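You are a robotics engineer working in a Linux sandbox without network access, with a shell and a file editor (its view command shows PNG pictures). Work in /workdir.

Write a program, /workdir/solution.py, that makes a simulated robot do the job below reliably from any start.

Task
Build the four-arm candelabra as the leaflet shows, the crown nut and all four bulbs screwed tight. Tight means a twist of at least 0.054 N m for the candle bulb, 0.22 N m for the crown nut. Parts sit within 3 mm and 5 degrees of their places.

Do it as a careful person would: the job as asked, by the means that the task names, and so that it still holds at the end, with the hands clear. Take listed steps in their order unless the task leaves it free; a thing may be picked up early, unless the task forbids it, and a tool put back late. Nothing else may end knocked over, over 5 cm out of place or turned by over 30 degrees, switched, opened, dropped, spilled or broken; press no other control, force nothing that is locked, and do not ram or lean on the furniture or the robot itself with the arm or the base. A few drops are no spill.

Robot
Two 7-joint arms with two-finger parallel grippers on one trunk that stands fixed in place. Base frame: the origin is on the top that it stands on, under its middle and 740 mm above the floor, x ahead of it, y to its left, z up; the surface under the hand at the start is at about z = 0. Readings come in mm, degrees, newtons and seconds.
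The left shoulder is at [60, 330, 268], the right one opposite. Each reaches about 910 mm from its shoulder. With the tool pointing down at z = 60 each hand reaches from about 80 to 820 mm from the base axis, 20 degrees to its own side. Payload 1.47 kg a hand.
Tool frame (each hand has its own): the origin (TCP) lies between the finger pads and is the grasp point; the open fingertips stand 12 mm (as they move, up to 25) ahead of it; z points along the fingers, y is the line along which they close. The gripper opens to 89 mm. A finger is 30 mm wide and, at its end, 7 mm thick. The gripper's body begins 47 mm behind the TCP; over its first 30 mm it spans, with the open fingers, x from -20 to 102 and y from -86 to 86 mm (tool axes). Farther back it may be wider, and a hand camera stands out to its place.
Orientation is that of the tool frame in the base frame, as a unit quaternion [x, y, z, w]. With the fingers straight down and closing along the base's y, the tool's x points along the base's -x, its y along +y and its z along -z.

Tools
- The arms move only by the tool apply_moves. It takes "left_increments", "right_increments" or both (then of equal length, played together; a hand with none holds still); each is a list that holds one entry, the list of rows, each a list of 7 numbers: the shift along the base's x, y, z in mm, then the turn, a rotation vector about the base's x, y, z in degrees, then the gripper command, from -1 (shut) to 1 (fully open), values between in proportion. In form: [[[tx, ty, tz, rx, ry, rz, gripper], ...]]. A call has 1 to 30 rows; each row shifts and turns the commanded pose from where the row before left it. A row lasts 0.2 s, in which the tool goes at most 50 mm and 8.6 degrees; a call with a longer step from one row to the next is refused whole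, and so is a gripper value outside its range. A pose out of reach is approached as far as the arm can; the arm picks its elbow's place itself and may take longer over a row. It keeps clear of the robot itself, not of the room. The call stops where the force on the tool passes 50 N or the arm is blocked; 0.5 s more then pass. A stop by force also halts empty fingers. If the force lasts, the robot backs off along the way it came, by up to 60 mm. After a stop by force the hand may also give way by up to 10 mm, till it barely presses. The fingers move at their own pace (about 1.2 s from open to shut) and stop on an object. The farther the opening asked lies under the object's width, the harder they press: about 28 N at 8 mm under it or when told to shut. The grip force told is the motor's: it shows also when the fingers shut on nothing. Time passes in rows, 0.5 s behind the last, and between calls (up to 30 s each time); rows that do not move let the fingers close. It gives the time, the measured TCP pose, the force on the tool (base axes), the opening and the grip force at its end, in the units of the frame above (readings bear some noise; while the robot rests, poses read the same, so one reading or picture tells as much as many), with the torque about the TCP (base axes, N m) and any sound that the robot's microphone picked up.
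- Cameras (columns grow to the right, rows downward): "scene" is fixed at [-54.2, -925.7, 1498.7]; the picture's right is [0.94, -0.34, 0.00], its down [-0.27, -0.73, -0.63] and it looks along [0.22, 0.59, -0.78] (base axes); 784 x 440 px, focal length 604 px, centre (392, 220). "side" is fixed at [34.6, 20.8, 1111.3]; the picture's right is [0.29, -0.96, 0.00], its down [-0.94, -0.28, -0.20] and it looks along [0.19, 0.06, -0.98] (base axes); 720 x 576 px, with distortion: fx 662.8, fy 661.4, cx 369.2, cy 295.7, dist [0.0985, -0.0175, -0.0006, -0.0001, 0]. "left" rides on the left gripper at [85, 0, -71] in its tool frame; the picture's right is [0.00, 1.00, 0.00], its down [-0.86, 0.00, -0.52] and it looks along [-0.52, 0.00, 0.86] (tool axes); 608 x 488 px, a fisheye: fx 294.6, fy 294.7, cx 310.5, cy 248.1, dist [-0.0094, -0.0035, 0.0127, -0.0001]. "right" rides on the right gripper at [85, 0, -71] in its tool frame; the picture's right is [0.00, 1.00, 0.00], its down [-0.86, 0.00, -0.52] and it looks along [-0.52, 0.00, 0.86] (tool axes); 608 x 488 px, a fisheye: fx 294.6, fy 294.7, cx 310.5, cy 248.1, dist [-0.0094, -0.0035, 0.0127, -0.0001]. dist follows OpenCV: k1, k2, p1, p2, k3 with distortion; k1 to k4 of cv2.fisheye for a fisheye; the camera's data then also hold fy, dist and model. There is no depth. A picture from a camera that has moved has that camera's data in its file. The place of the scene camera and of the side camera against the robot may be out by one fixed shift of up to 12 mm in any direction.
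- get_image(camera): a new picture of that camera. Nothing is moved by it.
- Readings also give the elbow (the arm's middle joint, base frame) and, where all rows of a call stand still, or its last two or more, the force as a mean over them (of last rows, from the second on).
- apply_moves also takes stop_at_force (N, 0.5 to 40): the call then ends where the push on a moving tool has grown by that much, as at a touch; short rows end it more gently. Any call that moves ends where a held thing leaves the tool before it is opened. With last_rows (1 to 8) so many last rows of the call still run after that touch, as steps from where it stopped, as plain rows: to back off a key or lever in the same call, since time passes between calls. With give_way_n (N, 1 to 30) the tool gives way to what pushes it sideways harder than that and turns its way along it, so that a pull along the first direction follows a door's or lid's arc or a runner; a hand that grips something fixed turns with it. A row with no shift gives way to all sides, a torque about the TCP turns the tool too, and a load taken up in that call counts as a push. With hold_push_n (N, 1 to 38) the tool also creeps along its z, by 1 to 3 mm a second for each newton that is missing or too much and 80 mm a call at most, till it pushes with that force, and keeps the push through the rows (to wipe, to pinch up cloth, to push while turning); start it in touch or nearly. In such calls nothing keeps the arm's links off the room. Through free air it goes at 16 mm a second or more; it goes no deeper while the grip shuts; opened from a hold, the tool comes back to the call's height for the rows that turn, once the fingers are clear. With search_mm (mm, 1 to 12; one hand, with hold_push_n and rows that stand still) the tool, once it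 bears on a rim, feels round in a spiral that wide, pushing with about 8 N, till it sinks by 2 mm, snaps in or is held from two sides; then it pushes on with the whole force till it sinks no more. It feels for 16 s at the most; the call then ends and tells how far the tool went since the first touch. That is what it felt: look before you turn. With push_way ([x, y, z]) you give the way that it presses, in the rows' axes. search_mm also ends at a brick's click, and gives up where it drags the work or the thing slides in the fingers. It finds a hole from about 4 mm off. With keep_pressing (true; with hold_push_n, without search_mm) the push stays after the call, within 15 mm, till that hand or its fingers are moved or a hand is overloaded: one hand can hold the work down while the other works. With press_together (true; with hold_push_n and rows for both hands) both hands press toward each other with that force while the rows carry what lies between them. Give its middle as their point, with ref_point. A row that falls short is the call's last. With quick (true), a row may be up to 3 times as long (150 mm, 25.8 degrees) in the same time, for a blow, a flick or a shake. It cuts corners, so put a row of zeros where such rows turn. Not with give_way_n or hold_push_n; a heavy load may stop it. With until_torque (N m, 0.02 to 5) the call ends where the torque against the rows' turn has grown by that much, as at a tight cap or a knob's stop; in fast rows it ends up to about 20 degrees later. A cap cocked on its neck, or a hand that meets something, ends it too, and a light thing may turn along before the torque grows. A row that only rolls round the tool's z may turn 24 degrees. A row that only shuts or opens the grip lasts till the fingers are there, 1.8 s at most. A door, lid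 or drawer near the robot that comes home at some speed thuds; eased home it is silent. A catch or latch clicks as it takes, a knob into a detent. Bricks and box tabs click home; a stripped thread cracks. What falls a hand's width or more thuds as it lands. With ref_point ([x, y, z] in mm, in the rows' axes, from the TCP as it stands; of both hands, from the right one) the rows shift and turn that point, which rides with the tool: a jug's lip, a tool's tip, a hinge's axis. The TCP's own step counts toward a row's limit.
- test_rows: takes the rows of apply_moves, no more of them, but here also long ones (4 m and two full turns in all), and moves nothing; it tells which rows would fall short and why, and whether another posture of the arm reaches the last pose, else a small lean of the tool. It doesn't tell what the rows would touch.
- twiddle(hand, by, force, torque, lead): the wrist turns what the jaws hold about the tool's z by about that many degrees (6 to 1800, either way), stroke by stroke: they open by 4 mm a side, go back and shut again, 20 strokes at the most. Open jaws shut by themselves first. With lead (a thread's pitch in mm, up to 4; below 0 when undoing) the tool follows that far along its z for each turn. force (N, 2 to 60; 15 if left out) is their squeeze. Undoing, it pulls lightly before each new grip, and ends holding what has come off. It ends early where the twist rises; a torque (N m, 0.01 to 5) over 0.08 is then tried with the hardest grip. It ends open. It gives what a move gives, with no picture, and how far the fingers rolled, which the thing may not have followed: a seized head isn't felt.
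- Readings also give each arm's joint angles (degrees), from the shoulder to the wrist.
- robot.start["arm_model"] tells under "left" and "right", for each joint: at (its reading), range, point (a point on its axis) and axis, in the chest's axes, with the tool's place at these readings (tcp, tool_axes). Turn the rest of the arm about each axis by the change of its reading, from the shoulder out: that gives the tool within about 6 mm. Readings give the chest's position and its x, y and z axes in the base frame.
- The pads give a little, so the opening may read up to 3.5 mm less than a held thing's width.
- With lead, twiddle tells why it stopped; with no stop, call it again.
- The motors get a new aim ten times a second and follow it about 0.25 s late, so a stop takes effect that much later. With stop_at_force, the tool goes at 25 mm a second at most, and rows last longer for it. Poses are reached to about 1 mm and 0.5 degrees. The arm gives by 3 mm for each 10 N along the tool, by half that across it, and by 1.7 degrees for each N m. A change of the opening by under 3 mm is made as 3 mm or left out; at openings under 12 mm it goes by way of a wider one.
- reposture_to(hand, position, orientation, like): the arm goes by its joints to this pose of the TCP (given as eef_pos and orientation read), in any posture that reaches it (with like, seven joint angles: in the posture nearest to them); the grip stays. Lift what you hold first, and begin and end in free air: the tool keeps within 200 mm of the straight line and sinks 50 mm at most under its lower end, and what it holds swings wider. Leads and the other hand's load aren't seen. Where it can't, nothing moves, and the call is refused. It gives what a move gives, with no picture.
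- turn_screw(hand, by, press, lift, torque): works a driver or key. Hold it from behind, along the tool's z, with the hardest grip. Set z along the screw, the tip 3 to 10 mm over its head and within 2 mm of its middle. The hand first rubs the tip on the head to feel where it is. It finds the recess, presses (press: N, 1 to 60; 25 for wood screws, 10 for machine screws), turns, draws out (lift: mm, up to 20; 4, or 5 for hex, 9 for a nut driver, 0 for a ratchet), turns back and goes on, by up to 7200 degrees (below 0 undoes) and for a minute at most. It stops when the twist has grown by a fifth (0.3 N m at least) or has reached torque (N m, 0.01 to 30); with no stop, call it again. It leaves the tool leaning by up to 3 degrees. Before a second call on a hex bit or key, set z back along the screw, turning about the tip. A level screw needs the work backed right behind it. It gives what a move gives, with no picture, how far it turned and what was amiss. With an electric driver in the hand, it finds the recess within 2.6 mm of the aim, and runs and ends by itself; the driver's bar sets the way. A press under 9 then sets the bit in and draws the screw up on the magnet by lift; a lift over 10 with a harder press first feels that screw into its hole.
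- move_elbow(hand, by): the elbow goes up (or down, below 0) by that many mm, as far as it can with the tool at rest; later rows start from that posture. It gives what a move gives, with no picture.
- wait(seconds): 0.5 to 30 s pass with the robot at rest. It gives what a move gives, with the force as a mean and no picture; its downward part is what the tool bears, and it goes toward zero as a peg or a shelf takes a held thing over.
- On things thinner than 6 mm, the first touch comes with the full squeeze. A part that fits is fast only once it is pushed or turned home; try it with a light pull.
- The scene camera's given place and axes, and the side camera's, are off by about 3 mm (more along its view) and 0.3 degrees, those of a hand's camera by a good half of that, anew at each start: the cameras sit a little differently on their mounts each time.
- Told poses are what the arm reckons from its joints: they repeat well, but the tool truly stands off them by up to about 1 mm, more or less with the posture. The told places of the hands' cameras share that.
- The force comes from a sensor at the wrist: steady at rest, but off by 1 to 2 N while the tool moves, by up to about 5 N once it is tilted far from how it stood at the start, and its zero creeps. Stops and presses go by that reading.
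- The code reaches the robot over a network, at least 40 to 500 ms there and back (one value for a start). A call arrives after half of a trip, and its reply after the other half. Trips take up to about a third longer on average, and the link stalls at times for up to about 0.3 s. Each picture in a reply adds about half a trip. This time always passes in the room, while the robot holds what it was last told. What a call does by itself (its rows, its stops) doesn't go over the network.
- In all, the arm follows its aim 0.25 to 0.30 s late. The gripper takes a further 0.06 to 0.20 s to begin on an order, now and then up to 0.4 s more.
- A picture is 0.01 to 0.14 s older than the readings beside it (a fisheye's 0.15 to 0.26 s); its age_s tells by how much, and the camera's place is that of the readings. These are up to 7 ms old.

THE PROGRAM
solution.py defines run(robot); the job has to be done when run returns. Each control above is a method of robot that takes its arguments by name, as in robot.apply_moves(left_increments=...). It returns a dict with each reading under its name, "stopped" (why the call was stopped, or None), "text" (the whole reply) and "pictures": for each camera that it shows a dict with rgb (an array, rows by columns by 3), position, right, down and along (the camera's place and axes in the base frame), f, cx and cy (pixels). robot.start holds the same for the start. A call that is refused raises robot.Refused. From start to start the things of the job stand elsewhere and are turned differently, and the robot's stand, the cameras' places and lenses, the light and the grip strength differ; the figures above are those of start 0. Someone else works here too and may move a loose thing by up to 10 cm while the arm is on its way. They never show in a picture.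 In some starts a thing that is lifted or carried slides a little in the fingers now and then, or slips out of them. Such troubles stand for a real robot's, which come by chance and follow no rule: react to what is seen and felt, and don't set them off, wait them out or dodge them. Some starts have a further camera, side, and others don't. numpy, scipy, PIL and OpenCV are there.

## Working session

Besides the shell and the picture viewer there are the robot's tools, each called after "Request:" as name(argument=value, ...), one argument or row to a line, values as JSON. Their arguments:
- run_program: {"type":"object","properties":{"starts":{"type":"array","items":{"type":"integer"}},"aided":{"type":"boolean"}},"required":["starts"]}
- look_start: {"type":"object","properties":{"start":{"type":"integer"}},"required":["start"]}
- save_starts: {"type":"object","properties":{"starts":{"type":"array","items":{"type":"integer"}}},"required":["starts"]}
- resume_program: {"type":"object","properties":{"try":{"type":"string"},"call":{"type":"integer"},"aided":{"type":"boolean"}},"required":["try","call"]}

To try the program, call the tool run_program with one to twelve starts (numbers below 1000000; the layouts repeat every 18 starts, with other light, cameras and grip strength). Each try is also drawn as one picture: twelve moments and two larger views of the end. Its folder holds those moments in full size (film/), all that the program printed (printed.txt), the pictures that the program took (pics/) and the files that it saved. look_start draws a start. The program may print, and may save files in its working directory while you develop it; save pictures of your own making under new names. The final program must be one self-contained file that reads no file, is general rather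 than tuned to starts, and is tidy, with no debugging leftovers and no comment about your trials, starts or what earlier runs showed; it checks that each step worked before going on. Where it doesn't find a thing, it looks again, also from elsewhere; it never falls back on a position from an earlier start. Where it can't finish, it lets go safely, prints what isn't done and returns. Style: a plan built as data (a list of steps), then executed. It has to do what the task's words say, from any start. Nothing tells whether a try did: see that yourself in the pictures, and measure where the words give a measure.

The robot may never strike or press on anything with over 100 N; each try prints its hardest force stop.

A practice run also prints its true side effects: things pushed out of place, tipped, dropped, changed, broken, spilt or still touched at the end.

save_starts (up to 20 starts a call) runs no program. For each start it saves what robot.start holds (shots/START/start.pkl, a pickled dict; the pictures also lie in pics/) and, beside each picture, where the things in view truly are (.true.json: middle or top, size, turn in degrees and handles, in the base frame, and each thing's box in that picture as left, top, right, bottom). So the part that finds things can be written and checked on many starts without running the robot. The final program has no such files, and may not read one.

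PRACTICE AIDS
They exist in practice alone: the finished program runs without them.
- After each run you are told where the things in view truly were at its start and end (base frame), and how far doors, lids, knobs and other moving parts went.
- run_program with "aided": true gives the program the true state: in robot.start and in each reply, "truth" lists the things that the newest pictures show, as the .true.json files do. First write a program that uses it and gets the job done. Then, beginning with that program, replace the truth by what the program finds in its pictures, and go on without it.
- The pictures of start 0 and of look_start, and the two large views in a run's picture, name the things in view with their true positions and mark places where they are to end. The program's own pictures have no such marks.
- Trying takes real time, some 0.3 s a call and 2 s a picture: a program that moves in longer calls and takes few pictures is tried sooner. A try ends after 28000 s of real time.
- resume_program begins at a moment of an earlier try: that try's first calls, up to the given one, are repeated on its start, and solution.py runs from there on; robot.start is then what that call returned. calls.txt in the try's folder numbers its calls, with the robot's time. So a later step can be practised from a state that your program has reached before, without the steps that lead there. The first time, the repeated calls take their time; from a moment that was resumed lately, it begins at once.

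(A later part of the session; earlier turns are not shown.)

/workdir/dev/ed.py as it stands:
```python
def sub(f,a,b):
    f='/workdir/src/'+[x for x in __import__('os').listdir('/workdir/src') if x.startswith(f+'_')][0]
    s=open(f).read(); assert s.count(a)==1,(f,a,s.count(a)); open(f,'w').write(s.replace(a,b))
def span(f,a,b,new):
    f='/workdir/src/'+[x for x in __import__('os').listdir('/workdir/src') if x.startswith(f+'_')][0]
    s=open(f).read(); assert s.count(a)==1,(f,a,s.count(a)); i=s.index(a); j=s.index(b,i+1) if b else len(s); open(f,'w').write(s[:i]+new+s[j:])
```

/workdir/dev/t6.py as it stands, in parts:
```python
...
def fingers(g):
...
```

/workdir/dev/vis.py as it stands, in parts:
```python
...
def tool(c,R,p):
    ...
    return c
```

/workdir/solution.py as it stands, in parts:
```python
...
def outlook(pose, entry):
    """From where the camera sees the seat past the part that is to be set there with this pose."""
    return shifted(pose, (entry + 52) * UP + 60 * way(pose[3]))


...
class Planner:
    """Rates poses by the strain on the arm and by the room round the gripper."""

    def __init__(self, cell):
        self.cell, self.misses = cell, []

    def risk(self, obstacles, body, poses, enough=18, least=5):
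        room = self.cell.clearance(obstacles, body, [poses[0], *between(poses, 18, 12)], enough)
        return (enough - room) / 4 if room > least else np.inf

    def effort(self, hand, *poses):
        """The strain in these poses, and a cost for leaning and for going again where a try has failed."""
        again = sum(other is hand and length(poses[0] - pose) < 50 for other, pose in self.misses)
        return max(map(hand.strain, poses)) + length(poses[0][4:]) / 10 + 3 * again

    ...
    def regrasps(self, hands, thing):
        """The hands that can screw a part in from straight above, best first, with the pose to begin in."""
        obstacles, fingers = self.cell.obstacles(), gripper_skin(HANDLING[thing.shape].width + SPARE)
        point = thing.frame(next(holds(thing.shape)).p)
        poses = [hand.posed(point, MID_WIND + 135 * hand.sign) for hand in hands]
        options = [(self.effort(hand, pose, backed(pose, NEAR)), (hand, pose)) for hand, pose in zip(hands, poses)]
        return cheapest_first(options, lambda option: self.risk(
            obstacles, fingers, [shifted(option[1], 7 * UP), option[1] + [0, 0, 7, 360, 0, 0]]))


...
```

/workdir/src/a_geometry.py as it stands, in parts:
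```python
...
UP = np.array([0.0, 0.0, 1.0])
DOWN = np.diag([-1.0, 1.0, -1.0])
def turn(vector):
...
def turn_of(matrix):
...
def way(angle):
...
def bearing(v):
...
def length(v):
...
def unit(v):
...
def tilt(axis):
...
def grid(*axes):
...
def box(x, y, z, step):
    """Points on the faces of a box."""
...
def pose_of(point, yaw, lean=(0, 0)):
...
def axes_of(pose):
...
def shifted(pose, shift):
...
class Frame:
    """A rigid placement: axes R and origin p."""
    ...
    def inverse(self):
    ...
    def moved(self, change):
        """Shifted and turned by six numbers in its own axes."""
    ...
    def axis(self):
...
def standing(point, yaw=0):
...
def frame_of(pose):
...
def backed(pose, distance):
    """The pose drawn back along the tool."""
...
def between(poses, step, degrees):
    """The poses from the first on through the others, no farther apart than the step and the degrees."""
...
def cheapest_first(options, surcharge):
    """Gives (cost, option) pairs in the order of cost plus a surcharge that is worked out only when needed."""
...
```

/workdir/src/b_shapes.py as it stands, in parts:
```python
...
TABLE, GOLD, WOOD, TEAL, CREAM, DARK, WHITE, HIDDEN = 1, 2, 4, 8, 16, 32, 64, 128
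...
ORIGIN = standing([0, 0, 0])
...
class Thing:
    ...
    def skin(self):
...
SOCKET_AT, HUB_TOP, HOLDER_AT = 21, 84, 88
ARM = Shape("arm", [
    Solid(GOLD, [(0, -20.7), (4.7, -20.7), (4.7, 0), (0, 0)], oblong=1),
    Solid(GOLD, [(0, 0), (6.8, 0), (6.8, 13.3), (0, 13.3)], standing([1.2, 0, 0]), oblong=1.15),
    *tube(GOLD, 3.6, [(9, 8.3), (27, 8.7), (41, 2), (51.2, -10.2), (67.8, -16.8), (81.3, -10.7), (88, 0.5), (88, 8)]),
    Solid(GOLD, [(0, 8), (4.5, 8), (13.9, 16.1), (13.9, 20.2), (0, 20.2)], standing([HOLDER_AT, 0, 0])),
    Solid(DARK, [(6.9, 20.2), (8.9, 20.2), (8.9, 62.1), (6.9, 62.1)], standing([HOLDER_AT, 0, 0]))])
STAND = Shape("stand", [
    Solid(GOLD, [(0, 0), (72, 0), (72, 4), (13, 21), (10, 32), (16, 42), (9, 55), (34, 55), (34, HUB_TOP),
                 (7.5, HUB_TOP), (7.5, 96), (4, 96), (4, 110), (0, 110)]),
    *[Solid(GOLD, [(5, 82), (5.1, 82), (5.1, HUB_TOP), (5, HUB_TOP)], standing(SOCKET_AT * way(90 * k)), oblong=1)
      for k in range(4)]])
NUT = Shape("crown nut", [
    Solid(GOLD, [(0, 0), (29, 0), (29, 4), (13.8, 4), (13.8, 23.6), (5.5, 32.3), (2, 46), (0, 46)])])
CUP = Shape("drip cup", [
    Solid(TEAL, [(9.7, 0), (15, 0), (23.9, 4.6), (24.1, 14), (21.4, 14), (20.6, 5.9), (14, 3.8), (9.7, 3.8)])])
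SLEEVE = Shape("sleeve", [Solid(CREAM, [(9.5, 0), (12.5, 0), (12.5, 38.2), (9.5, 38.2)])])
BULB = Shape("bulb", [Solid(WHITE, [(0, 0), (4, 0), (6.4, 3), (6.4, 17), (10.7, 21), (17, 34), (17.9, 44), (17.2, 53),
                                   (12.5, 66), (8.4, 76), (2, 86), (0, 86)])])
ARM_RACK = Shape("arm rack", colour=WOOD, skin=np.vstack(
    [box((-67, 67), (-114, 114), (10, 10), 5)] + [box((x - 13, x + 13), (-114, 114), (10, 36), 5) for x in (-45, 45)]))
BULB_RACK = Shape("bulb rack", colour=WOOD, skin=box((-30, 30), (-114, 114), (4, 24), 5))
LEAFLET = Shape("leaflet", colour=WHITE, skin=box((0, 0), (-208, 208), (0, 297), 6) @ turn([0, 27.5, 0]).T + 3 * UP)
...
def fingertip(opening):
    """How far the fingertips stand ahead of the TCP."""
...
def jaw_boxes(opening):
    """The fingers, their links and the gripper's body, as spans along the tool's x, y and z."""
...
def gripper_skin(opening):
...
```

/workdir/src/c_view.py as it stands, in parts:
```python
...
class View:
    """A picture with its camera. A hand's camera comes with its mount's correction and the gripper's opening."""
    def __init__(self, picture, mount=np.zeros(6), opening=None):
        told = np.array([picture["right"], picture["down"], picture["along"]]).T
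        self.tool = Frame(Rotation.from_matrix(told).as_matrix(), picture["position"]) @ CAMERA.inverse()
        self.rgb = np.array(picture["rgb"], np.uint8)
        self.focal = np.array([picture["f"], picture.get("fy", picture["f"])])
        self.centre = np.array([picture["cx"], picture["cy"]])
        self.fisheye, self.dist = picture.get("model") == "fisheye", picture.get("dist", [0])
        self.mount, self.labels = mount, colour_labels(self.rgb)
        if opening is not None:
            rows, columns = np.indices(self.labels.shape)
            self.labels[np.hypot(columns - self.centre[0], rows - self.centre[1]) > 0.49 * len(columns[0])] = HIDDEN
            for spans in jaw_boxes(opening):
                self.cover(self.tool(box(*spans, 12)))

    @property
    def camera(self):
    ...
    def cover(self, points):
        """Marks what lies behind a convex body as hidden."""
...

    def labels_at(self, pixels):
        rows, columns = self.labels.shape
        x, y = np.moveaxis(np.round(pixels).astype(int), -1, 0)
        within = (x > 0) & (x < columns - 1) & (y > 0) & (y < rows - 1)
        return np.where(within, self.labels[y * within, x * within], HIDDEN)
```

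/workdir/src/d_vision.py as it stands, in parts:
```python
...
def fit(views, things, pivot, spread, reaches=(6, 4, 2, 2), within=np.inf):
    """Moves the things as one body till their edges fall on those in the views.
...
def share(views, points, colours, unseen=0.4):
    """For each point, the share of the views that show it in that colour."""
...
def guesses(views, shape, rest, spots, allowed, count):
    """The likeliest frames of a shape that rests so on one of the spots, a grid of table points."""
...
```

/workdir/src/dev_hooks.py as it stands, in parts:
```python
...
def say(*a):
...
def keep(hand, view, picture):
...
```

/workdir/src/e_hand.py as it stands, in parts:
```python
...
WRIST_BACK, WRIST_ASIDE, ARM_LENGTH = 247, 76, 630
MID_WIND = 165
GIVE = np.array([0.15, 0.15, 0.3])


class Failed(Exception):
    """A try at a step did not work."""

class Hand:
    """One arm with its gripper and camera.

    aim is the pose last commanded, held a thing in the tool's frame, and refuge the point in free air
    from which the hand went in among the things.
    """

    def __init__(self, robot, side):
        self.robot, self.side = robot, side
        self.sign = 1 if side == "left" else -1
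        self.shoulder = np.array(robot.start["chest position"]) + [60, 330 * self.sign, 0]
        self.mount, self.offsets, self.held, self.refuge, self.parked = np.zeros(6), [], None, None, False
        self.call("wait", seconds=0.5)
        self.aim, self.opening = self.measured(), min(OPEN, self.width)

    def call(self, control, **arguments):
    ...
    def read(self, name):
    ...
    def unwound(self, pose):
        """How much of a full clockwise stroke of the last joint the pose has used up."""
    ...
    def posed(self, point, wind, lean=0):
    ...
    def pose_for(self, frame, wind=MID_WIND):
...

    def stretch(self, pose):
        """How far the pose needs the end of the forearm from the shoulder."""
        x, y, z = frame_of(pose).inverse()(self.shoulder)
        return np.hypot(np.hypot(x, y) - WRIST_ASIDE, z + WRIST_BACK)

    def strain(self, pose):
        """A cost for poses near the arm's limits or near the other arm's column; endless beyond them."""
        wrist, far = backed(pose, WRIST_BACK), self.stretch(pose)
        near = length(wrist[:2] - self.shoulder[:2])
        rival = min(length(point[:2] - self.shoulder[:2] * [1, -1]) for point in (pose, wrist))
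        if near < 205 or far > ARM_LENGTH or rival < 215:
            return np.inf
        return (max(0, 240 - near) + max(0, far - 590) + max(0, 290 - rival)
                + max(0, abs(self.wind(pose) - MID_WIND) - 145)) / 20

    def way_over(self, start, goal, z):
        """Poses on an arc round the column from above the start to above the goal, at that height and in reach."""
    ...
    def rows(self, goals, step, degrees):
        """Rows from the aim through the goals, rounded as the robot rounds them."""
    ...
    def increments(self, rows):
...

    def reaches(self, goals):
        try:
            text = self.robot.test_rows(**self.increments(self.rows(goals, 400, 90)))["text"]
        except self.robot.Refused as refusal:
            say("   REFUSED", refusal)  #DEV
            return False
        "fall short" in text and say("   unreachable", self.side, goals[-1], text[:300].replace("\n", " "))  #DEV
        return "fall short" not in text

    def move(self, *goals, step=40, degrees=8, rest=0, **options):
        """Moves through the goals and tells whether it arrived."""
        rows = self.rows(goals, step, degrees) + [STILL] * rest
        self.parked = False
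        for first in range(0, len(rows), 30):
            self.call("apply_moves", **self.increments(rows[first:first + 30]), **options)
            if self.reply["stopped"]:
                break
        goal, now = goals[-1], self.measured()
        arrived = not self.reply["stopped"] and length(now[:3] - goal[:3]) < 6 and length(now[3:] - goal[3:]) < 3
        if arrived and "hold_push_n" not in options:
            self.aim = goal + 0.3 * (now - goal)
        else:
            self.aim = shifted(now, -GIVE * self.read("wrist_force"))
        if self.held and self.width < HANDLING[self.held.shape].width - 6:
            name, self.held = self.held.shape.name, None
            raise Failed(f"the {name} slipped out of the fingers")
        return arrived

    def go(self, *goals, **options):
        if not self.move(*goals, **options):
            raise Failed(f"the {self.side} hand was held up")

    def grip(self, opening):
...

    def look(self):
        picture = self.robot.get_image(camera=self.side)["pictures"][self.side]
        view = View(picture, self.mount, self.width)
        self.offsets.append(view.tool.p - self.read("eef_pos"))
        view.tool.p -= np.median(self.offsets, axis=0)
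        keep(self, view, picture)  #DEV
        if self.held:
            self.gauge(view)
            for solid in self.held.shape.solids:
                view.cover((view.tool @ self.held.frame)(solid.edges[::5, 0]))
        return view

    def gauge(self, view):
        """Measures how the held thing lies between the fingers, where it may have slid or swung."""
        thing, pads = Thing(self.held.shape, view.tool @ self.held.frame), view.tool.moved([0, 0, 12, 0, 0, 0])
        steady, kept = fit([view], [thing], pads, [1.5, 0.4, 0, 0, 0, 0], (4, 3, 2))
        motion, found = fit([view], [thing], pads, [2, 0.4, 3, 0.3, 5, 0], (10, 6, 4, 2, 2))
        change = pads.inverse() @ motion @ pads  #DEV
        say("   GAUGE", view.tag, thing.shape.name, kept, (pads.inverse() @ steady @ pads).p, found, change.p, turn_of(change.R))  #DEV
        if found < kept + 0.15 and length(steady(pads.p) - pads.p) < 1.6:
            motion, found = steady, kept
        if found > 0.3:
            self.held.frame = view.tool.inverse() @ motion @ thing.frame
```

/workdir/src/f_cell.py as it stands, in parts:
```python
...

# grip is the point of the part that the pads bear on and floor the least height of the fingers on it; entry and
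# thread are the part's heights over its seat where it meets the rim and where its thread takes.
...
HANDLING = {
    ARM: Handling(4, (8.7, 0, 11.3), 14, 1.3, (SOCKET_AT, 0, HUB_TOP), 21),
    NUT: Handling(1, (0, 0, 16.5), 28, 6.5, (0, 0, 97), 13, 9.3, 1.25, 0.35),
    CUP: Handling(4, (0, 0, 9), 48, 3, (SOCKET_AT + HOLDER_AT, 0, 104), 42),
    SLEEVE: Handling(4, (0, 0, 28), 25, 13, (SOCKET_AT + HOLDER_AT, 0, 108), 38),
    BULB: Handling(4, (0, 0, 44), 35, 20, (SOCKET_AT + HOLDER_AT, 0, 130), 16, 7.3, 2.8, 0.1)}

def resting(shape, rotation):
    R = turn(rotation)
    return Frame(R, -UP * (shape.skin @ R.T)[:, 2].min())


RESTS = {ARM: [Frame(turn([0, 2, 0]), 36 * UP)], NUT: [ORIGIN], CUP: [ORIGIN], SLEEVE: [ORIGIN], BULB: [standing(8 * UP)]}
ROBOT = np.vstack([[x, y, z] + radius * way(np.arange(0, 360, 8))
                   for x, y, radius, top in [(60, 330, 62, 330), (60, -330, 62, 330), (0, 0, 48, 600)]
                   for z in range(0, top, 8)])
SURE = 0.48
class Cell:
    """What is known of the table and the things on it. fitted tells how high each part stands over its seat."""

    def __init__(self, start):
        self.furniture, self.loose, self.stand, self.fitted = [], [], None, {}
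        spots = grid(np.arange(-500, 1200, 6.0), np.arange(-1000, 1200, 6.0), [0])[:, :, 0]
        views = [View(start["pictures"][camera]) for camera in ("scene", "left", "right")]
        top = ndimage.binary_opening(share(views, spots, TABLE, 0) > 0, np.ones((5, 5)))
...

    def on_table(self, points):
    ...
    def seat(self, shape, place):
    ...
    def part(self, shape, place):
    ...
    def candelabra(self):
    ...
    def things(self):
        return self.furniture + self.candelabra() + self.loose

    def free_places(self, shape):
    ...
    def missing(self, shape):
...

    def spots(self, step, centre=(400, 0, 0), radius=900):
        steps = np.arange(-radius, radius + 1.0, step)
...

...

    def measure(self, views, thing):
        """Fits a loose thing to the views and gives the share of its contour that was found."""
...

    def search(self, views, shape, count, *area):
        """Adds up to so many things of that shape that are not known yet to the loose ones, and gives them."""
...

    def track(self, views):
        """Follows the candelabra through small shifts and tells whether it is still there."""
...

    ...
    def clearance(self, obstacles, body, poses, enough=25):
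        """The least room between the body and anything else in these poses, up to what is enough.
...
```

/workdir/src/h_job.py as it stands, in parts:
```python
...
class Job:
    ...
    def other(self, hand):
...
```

```bash
cd /workdir; mkdir -p dev/src_bak_022 && cp src/*.py dev/src_bak_022/
cd dev; python3 - <<'E'
from ed import *
# ---- view
sub('c','''    def labels_at(self, pixels):''','''    def without(self, things):
        """A copy in which the pixels that these things account for are hidden."""
        view = copy.copy(self)
        view.labels = self.labels.copy()
        for thing in things:
            pixels = self.pixels(thing.skin)
            x, y = np.round(pixels[self.labels_at(pixels) != HIDDEN]).astype(int).T
            mask = np.zeros_like(self.labels)
            mask[y, x] = np.bitwise_or.reduce(thing.shape.colours)
            size = 5 + 2 * int(5 * self.focal[0] / length(thing.middle - self.camera.p))
            view.labels[cv2.dilate(mask, np.ones((size, size))) & self.labels > 0] = HIDDEN
        return view

    def labels_at(self, pixels):''')
sub('c','''            for spans in jaw_boxes(opening):
                self.cover(self.tool(box(*spans, 12)))
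''','''            self.cover_gripper(self.tool, opening)
''')
sub('c','''    def without(self, things):''','''    def cover_gripper(self, tool, opening):
        for spans in jaw_boxes(opening):
            self.cover(tool(box(*spans, 12)))

    def without(self, things):''')
# ---- hand
sub('e','''class Hand:
    """One arm with its gripper and camera.

    aim is the pose last commanded, held a thing in the tool's frame, and refuge the point in free air
    from which the hand went in among the things.
    """
''','''class Held(Thing):
    """A part in the tool's frame. It is doubted from when it seems to have moved till it is measured anew."""

    def __init__(self, shape, frame, grip):
        super().__init__(shape, frame)
        self.grip, self.width, self.support, self.doubted, self.home = grip, grip.width, 0.5, False, None


class Hand:
    """One arm with its gripper and camera.

    aim is the pose last commanded, and refuge the point in free air from which the hand went in among the things.
    """
''')
span('e','    def reaches(self, goals):','    def move(self','''    def shortfall(self, goals):
        """Why the arm could not go through the goals; empty if it can."""
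        try:
            text = self.robot.test_rows(**self.increments(self.rows(goals, 400, 90)))["text"]
        except self.robot.Refused as refusal:
            say("   REFUSED", refusal)  #DEV
            return str(refusal)
        "fall short" in text and say("   unreachable", self.side, goals[-1], text[:300].replace("\\n", " "))  #DEV
        return text if "fall short" in text else ""

    def raise_elbow(self):
        """Undoes the roll of the upper arm that long moves bring about."""
        for _ in range(3):
            if abs(self.read("joint angles")[2]) > 18:
                self.call("move_elbow", hand=self.side, by=200)

''')
span('e','        if self.held and self.width < HANDLING','    def go(self','''        if self.held and (abs(self.width - self.held.width) > 3 or "left the tool" in str(self.reply["stopped"])):
            self.grip(0)
            self.held.width, self.held.doubted = self.width, True
            if self.width < 5:
                name, self.held = self.held.shape.name, None
                raise Failed(f"the {name} slipped out of the fingers")
        return arrived

''')
span('e','    def gauge(self, view):',None,'''    def gauge(self, view):
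        """Checks by the hand's own camera how the held part lies between the fingers."""
        thing, pads = Thing(self.held.shape, view.tool @ self.held.frame), view.tool @ PADS
        steady, kept = fit([view], [thing], pads, [1.5, 0.4, 0, 0, 0, 0], (4, 3, 2))
        motion, found = fit([view], [thing], pads, [2, 0.4, 3, 0.3, 5, 0], (10, 6, 4, 2, 2))
        change = pads.inverse() @ motion @ pads  #DEV
        say("   GAUGE", view.tag, thing.shape.name, kept, (pads.inverse() @ steady @ pads).p, found, change.p, turn_of(change.R))  #DEV
        if kept < 0.7 * self.held.support or found > kept + 0.15 or length(steady(pads.p) - pads.p) > 1.6:
            self.held.doubted = True
        else:
            self.held.frame = view.tool.inverse() @ steady @ thing.frame

    def remeasure(self, aside):
        """Measures how the held part has slid or swung, from a view of its side and then from the own camera."""
        held, own, starts = self.held, self.look(), []
        aside.cover_gripper(own.tool, self.width)
        pads = own.tool @ PADS
        for angle, slide in itertools.product(range(-48, 49, 12), (0, 8)):
            frame = pads.moved([0, 0, slide, 0, angle, 0]) @ PADS.inverse() @ held.frame
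            motion, found = fit([aside], [Thing(held.shape, frame)], pads, [6, 0, 6, 0, 10, 0], (12, 8, 4, 2, 2))
            starts.append((found - abs(angle) / 1000, motion @ frame))
        found, frame = max(starts, key=lambda start: start[0])
        change = pads.inverse() @ frame @ held.frame.inverse() @ PADS  #DEV
        say("   ASIDE", aside.tag, found, change.p, turn_of(change.R))  #DEV
        if found < 0.4:
            raise Failed(f"the {held.shape.name} was not made out between the fingers")
        motion, held.support = fit([own], [Thing(held.shape, frame)], pads, [1.5, 0.5, 1, 0.3, 0.5, 0.3], (5, 3, 2, 2))
        change = pads.inverse() @ motion @ frame @ held.frame.inverse() @ PADS  #DEV
        say("   OWN", own.tag, held.support, change.p, turn_of(change.R))  #DEV
        held.frame, held.doubted = own.tool.inverse() @ motion @ frame, False
''')
sub('e','''    def look(self):
        picture = self.robot.get_image(camera=self.side)["pictures"][self.side]
        view = View(picture, self.mount, self.width)
        self.offsets.append(view.tool.p - self.read("eef_pos"))
        view.tool.p -= np.median(self.offsets, axis=0)
        keep(self, view, picture)  #DEV
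        if self.held:
''','''    def view(self):
        picture = self.robot.get_image(camera=self.side)["pictures"][self.side]
        view = View(picture, self.mount, self.width)
        self.offsets.append(view.tool.p - self.read("eef_pos"))
        view.tool.p -= np.median(self.offsets, axis=0)
        keep(self, view, picture)  #DEV
        return view

    def look(self):
        """A view of what lies beyond the hand; a held part is gauged in it and then blotted out."""
        view = self.view()
        if self.held:
''')
sub('e','held, own, starts = self.held, self.look(), []','held, own, starts = self.held, self.view(), []')
sub('e','GIVE = np.array([0.15, 0.15, 0.3])\n','GIVE = np.array([0.15, 0.15, 0.3])\nPADS = standing([0, 0, 12])\n')
E
```

```text
(no output)
```

```bash
cd /workdir/dev; python3 - <<'E'
from ed import *
span('e','    def stretch(self, pose):','    def strain(self','''    def wrist(self, pose):
        """Where the end of the forearm is in the pose."""
        frame = frame_of(pose)
        return frame(WRIST_ASIDE * unit(frame.inverse()(self.shoulder) * [1, 1, 0]) - WRIST_BACK * UP)

    def stretch(self, pose):
        return length(self.wrist(pose) - self.shoulder)

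''')
span('f','# grip is the point of the part','def resting','''# A grip: the point of the part that the pads bear on, the part's width there, the least height of the fingers
# on it, the tool's yaws against it, and the push (N) that seats a part held so.
Grip = namedtuple("Grip", "point width floor yaws push", defaults=((0,), 4))
# entry and thread are a part's heights over its seat where it meets the rim and where its thread takes.
Handling = namedtuple("Handling", "count grips seat entry thread pitch twist", defaults=(0, 0, 0))
HANDLING = {
    ARM: Handling(4, [Grip((8.7, 0, 11.3), 14, 1.3, (0, 180), 7), Grip((HOLDER_AT, 0, 48), 18, 23, (90, 270))],
                  (SOCKET_AT, 0, HUB_TOP), 21),
    NUT: Handling(1, [Grip((0, 0, 16.5), 28, 6.5)], (0, 0, 97), 13, 9.3, 1.25, 0.35),
    CUP: Handling(4, [Grip((0, 0, 9), 48, 3)], (SOCKET_AT + HOLDER_AT, 0, 104), 42),
    SLEEVE: Handling(4, [Grip((0, 0, 28), 25, 13)], (SOCKET_AT + HOLDER_AT, 0, 108), 38),
    BULB: Handling(4, [Grip((0, 0, 44), 35, 20)], (SOCKET_AT + HOLDER_AT, 0, 130), 16, 7.3, 2.8, 0.1)}


''')
span('f','def resting','ROBOT = np','''RESTS = {ARM: Frame(turn([0, 2, 0]), 36 * UP), NUT: ORIGIN, CUP: ORIGIN, SLEEVE: ORIGIN, BULB: standing(8 * UP)}
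''')
sub('f','''    """What is known of the table and the things on it. fitted tells how high each part stands over its seat."""
''','''    """What is known of the table and the things on it.

    fitted tells how high each part stands over its seat; doubts are places where a part was not as it had seemed.
    """
''')
sub('f','self.furniture, self.loose, self.stand, self.fitted = [], [], None, {}','self.furniture, self.loose, self.stand, self.fitted, self.doubts = {}, [], None, {}, []')
sub('f','return self.furniture + self.candelabra() + self.loose','return [*self.furniture.values(), *self.candelabra(), *self.loose]')
span('f','    def spots(self','    def measure(self','''    def spots(self, step):
        """A grid of points at the table's height, and which of them are on it."""
        spots = grid(np.arange(-200, 1000.0, step), np.arange(-900, 900.0, step), [0])[:, :, 0]
        return spots, self.on_table(spots)

    def find_furniture(self, views):
        taken = []
        for shape, step in ((LEAFLET, 10), (ARM_RACK, 7), (BULB_RACK, 7)):
            spots, allowed = self.spots(step)
            for thing in taken:
                allowed &= length((spots - thing.middle)[..., :2]) > 130
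            for frame in guesses(views, shape, ORIGIN, spots, allowed, 1):
                self.furniture[shape] = Thing(shape, frame)
                taken.append(self.furniture[shape])

    def find_stand(self, views):
        """Finds the stand; once it has parts on it, they tell its turn."""
        if self.fitted and self.track(views):
            return True
        for frame in guesses(views, STAND, ORIGIN, *self.spots(5), 3):
            motion, found = fit(views, [Thing(STAND, frame)], frame, [5, 5, 0, 0, 0, 0], (8, 5, 3, 2))
            if found > 0.35:
                self.stand = standing(motion(frame.p), self.stand.yaw if self.stand else 0)
                if self.fitted:
                    points = self.stand.inverse()(np.vstack([self.part(*key).skin for key in self.fitted]))
                    colours = np.concatenate([shape.colours for shape, _ in self.fitted])
                    self.stand = max((standing(self.stand.p, yaw) for yaw in range(0, 360, 2)),
                                     key=lambda stand: share(views, stand(points[::5]), colours[::5]).mean())
                return not self.fitted or self.track(views)
        return False

''')
span('f','    def search(self','    def track(self','''    def search(self, views, shape):
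        """Adds the missing parts of a kind that stand upright on the table or in a rack to the loose ones."""
        spots, allowed = self.spots(4)
        low = np.vstack([ROBOT] + [thing.skin for thing in self.things() if thing.shape in (LEAFLET, STAND)])
        taken = cKDTree(low[(low[:, 2] < 60)][:, :2])
        allowed[allowed] = taken.query(spots[allowed][:, :2], distance_upper_bound=9)[0] > 8
        things = [Thing(shape, frame) for frame in guesses(views, shape, RESTS[shape], spots, allowed, 9)]
        for found, thing in sorted([(self.measure(views, t), t) for t in things], key=lambda entry: -entry[0]):
            others = self.doubts + [other.middle for other in self.loose]
            if found > SURE and self.missing(shape) and all(length(thing.middle - point) > 22 for point in others):
                self.loose.append(thing)

''')
E
cat > ../src/g_plan.py <<'E'


# ---------------------------------------------------------------- choosing grasps, places and ways

HIGH, HOVER, NEAR, SPARE = 330, 110, 60, 20
LEANS, STEEPEST = (0, 15, 25, 35, 45, 55, -15, -25, -35, -45, -70), 58
DETOUR = 60


def turns(thing):
    """The turns that leave a part looking the same; for a part that is not upright, those that make its y level."""
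    if thing.shape is ARM:
        return [ORIGIN]
    level = bearing(thing.frame.R[2])
    yaws = range(0, 360, 15) if abs(thing.frame.axis[2]) > 0.98 else (level, level + 180)
    ends = [ORIGIN] + [Frame(DOWN, 2 * SLEEVE.middle)] * (thing.shape is SLEEVE)
    return [standing([0, 0, 0], yaw) @ end for yaw in yaws for end in ends]


def holds(thing):
    """The ways to hold a part where it is: as a held part, and the tool's frame for it."""
    ground = thing.skin[:, 2].min() + 1.5
    for grip, own_turn in itertools.product(HANDLING[thing.shape].grips, turns(thing)):
        frame, tip = thing.frame @ own_turn, fingertip(grip.width)
        corners = grid([-16, 16], np.array([-0.5, 0.5]) * (grip.width + SPARE + 15), [tip]).reshape(-1, 3)
        for yaw, lean in itertools.product(grip.yaws, LEANS):
            R = axes_of(pose_of([0, 0, 0], yaw, (0, lean)))
            if tilt(-frame.R @ R[:, 2]) < STEEPEST:
                hold = Frame(R, grip.point - R @ [-11 * frame.R[2] @ R[:, 0], 0, tip - 10])
                hold.p[2] += max(0, grip.floor - hold(corners)[:, 2].min())
                tool = frame @ hold
                tool.p[2] += max(0, ground - tool(corners)[:, 2].min())
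                yield Held(thing.shape, tool.inverse() @ frame, grip), tool


def lift_for(frame):
    return 28 if frame.p[2] > 4 else 8


def outlook(pose, entry):
    """From where the camera sees the seat past the part that is to be set there with this pose."""
    return shifted(pose, (entry + 52) * UP + (60 + min(0, pose[5])) * way(pose[3]))


def risen(pose):
    return [pose, shifted(pose, max(0, 280 - pose[2]) * UP)]


def varied(options, count=30):
    """The first so many options whose poses, their last entries, are not close to that of an earlier one."""
    poses = []
    for cost, option in options:
        if all(length(option[-1] - pose) > 20 for pose in poses):
            poses.append(option[-1])
            yield cost, option
        if len(poses) == count:
            return


class Planner:
    """Rates poses by the strain on the arm and by the room round the gripper."""

    def __init__(self, cell):
        self.cell, self.misses = cell, []

    def risk(self, obstacles, body, poses, enough=18, least=5):
        room = self.cell.clearance(obstacles, body, [poses[0], *between(poses, 18, 12)], enough)
        return (enough - room) / 4 if room > least else np.inf

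    def effort(self, hand, *poses):
        """The strain in these poses, and a cost for leaning and for going again where a try has failed."""
        lean = length(poses[0][4:])
        again = sum(other is hand and length(poses[0] - pose) < 50 for other, pose in self.misses)
        return max(map(hand.strain, poses)) + lean / 10 + 3 * again if lean < STEEPEST else np.inf

    def route(self, hand, other, goal):
        """The poses to go through to above the goal, at the lowest clear height; none if there is no clear way."""
        obstacles, body = self.cell.obstacles(more=frame_of(other.aim)(other.body)), hand.body
        lowest = max(hand.aim[2], goal[2])
        options = [((z - lowest) / 60, list(hand.way_over(hand.aim, goal, z)))
                   for z in np.arange(lowest, max(lowest, HIGH) + 20, 20)]

        def surcharge(over):
            return self.risk(obstacles, body, over, 25) + self.risk(obstacles, body, [over[-1], goal], 12)

        return next(([over[0], *over, over[-1]] for _, over in cheapest_first(options, surcharge)), None)

    def placements(self, hand, held):
        """The ways to set a held part on a free seat, best first: the place, the part's turn and the pose."""
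        handling, obstacles = HANDLING[held.shape], self.cell.obstacles()
        fingers = gripper_skin(held.grip.width + SPARE)
        options = []
        for place, own_turn in itertools.product(self.cell.free_places(held.shape), turns(Thing(held.shape, ORIGIN))):
            pose = hand.pose_for(self.cell.seat(held.shape, place) @ own_turn @ held.frame.inverse())
            if own_turn.axis[2] > 0:
                cost = self.effort(hand, pose, outlook(pose, handling.entry), backed(pose, NEAR))
                options.append((cost + bool(handling.pitch) * hand.unwound(pose) / 60, (place, own_turn, pose)))

        def surcharge(option):
            low, high = shifted(option[2], 7 * UP), shifted(option[2], (handling.entry + 22) * UP)
            return max(self.risk(obstacles, fingers, [backed(low, NEAR), low, high], least=3),
                       self.risk(obstacles, np.vstack([fingers, held.skin]),
                                 [high, *risen(outlook(option[2], handling.entry))]))

        return cheapest_first(options, surcharge)

    def grasps(self, hands, things):
        """The ways to take one of the things, best first: hand, thing, hold and pose.

        Things near the stand go first, as it grows over them, and holds that reach no seat come last, as a detour.
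        """
        obstacles, placing, options = functools.cache(self.cell.obstacles), {}, []
        for hand, thing in itertools.product(hands, things):
            haste = min(length((thing.middle - self.cell.stand.p)[:2]), 260) / 10 + 0.5 * hand.parked
            for held, tool in holds(thing):
                pose = hand.pose_for(tool)
                cost = self.effort(hand, pose, backed(pose, HOVER)) + hand.stretch(pose) / 1000 + haste
                options.append((cost + 8 * HANDLING[thing.shape].grips.index(held.grip), (hand, thing, held, pose)))

        def surcharge(option):
            hand, thing, held, pose = option
            fingers = gripper_skin(held.grip.width + SPARE)
            low, lifted = shifted(pose, 7 * UP), shifted(pose, lift_for(thing.frame) * UP)
            risk = self.risk(obstacles(thing), fingers, [low, backed(low, HOVER)])
            if risk == np.inf or obstacles(thing).query(hand.wrist(pose))[0] < 60:
                return np.inf
            risk = max(risk, self.risk(obstacles(thing), np.vstack([fingers, held.skin]),
                                       [backed(lifted, 15), *risen(backed(lifted, HOVER))], 12))
            key = hand, *np.round(turn_of(held.frame.R) / 5), *np.round(held.frame.p / 3)
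            if key not in placing:
                placing[key] = next(self.placements(hand, held), [DETOUR])[0]
            held.direct = placing[key] != DETOUR
            return risk + placing[key]

        return cheapest_first(options, surcharge)

    def regrasps(self, hands, thing):
        """The hands that can screw a part in from straight above, best first, with the pose to begin in."""
        obstacles, (held, tool) = self.cell.obstacles(), next(holds(thing))
        poses = [hand.posed(tool.p, MID_WIND + 135 * hand.sign) for hand in hands]
        options = [(self.effort(hand, pose, backed(pose, NEAR)), (hand, pose)) for hand, pose in zip(hands, poses)]
        return cheapest_first(options, lambda option: self.risk(
            obstacles, gripper_skin(held.grip.width + SPARE),
            [shifted(option[1], 7 * UP), option[1] + [0, 0, 7, 360, 0, 0]]))

    def asides(self, hand, other):
        """The poses that set the held part down on free ground, as near to rest as the hand can lean; best first."""
        held, obstacles, (spots, allowed) = hand.held, self.cell.obstacles(), self.cell.spots(40)
        spots = spots[allowed & (length(spots - self.cell.stand.p) > 220) & self.cell.on_table(spots - [80, 0, 0])]
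        options = []
        for spot in spots[obstacles.query(spots + 10 * UP)[0] > 70]:
            shared = min(10, other.strain(other.posed(spot + 30 * UP, MID_WIND)))
            for yaw, lying in itertools.product(range(0, 360, 45), (80, -80) if held.shape is BULB else [0]):
                ideal = hand.pose_for(standing(spot, yaw) @ Frame(turn([0, lying, 0]), [0, 0, 0]) @ held.frame.inverse())
                pose = np.r_[ideal[:4], np.clip(ideal[4:], (-15, -25), (15, 55))]
                pose = shifted(pose, spot - frame_of(pose)(held.middle))
                pose[2] -= frame_of(pose)(hand.body)[:, 2].min()
                cost = self.effort(hand, pose, backed(pose, HOVER)) + length(pose[4:] - ideal[4:]) / 2 + shared
                options.append((cost, (pose,)))
        return cheapest_first(options, lambda option: self.risk(
            obstacles, hand.body, [option[0], *risen(backed(option[0], HOVER))], 40, 15))
E
```

```text
(no output)
```

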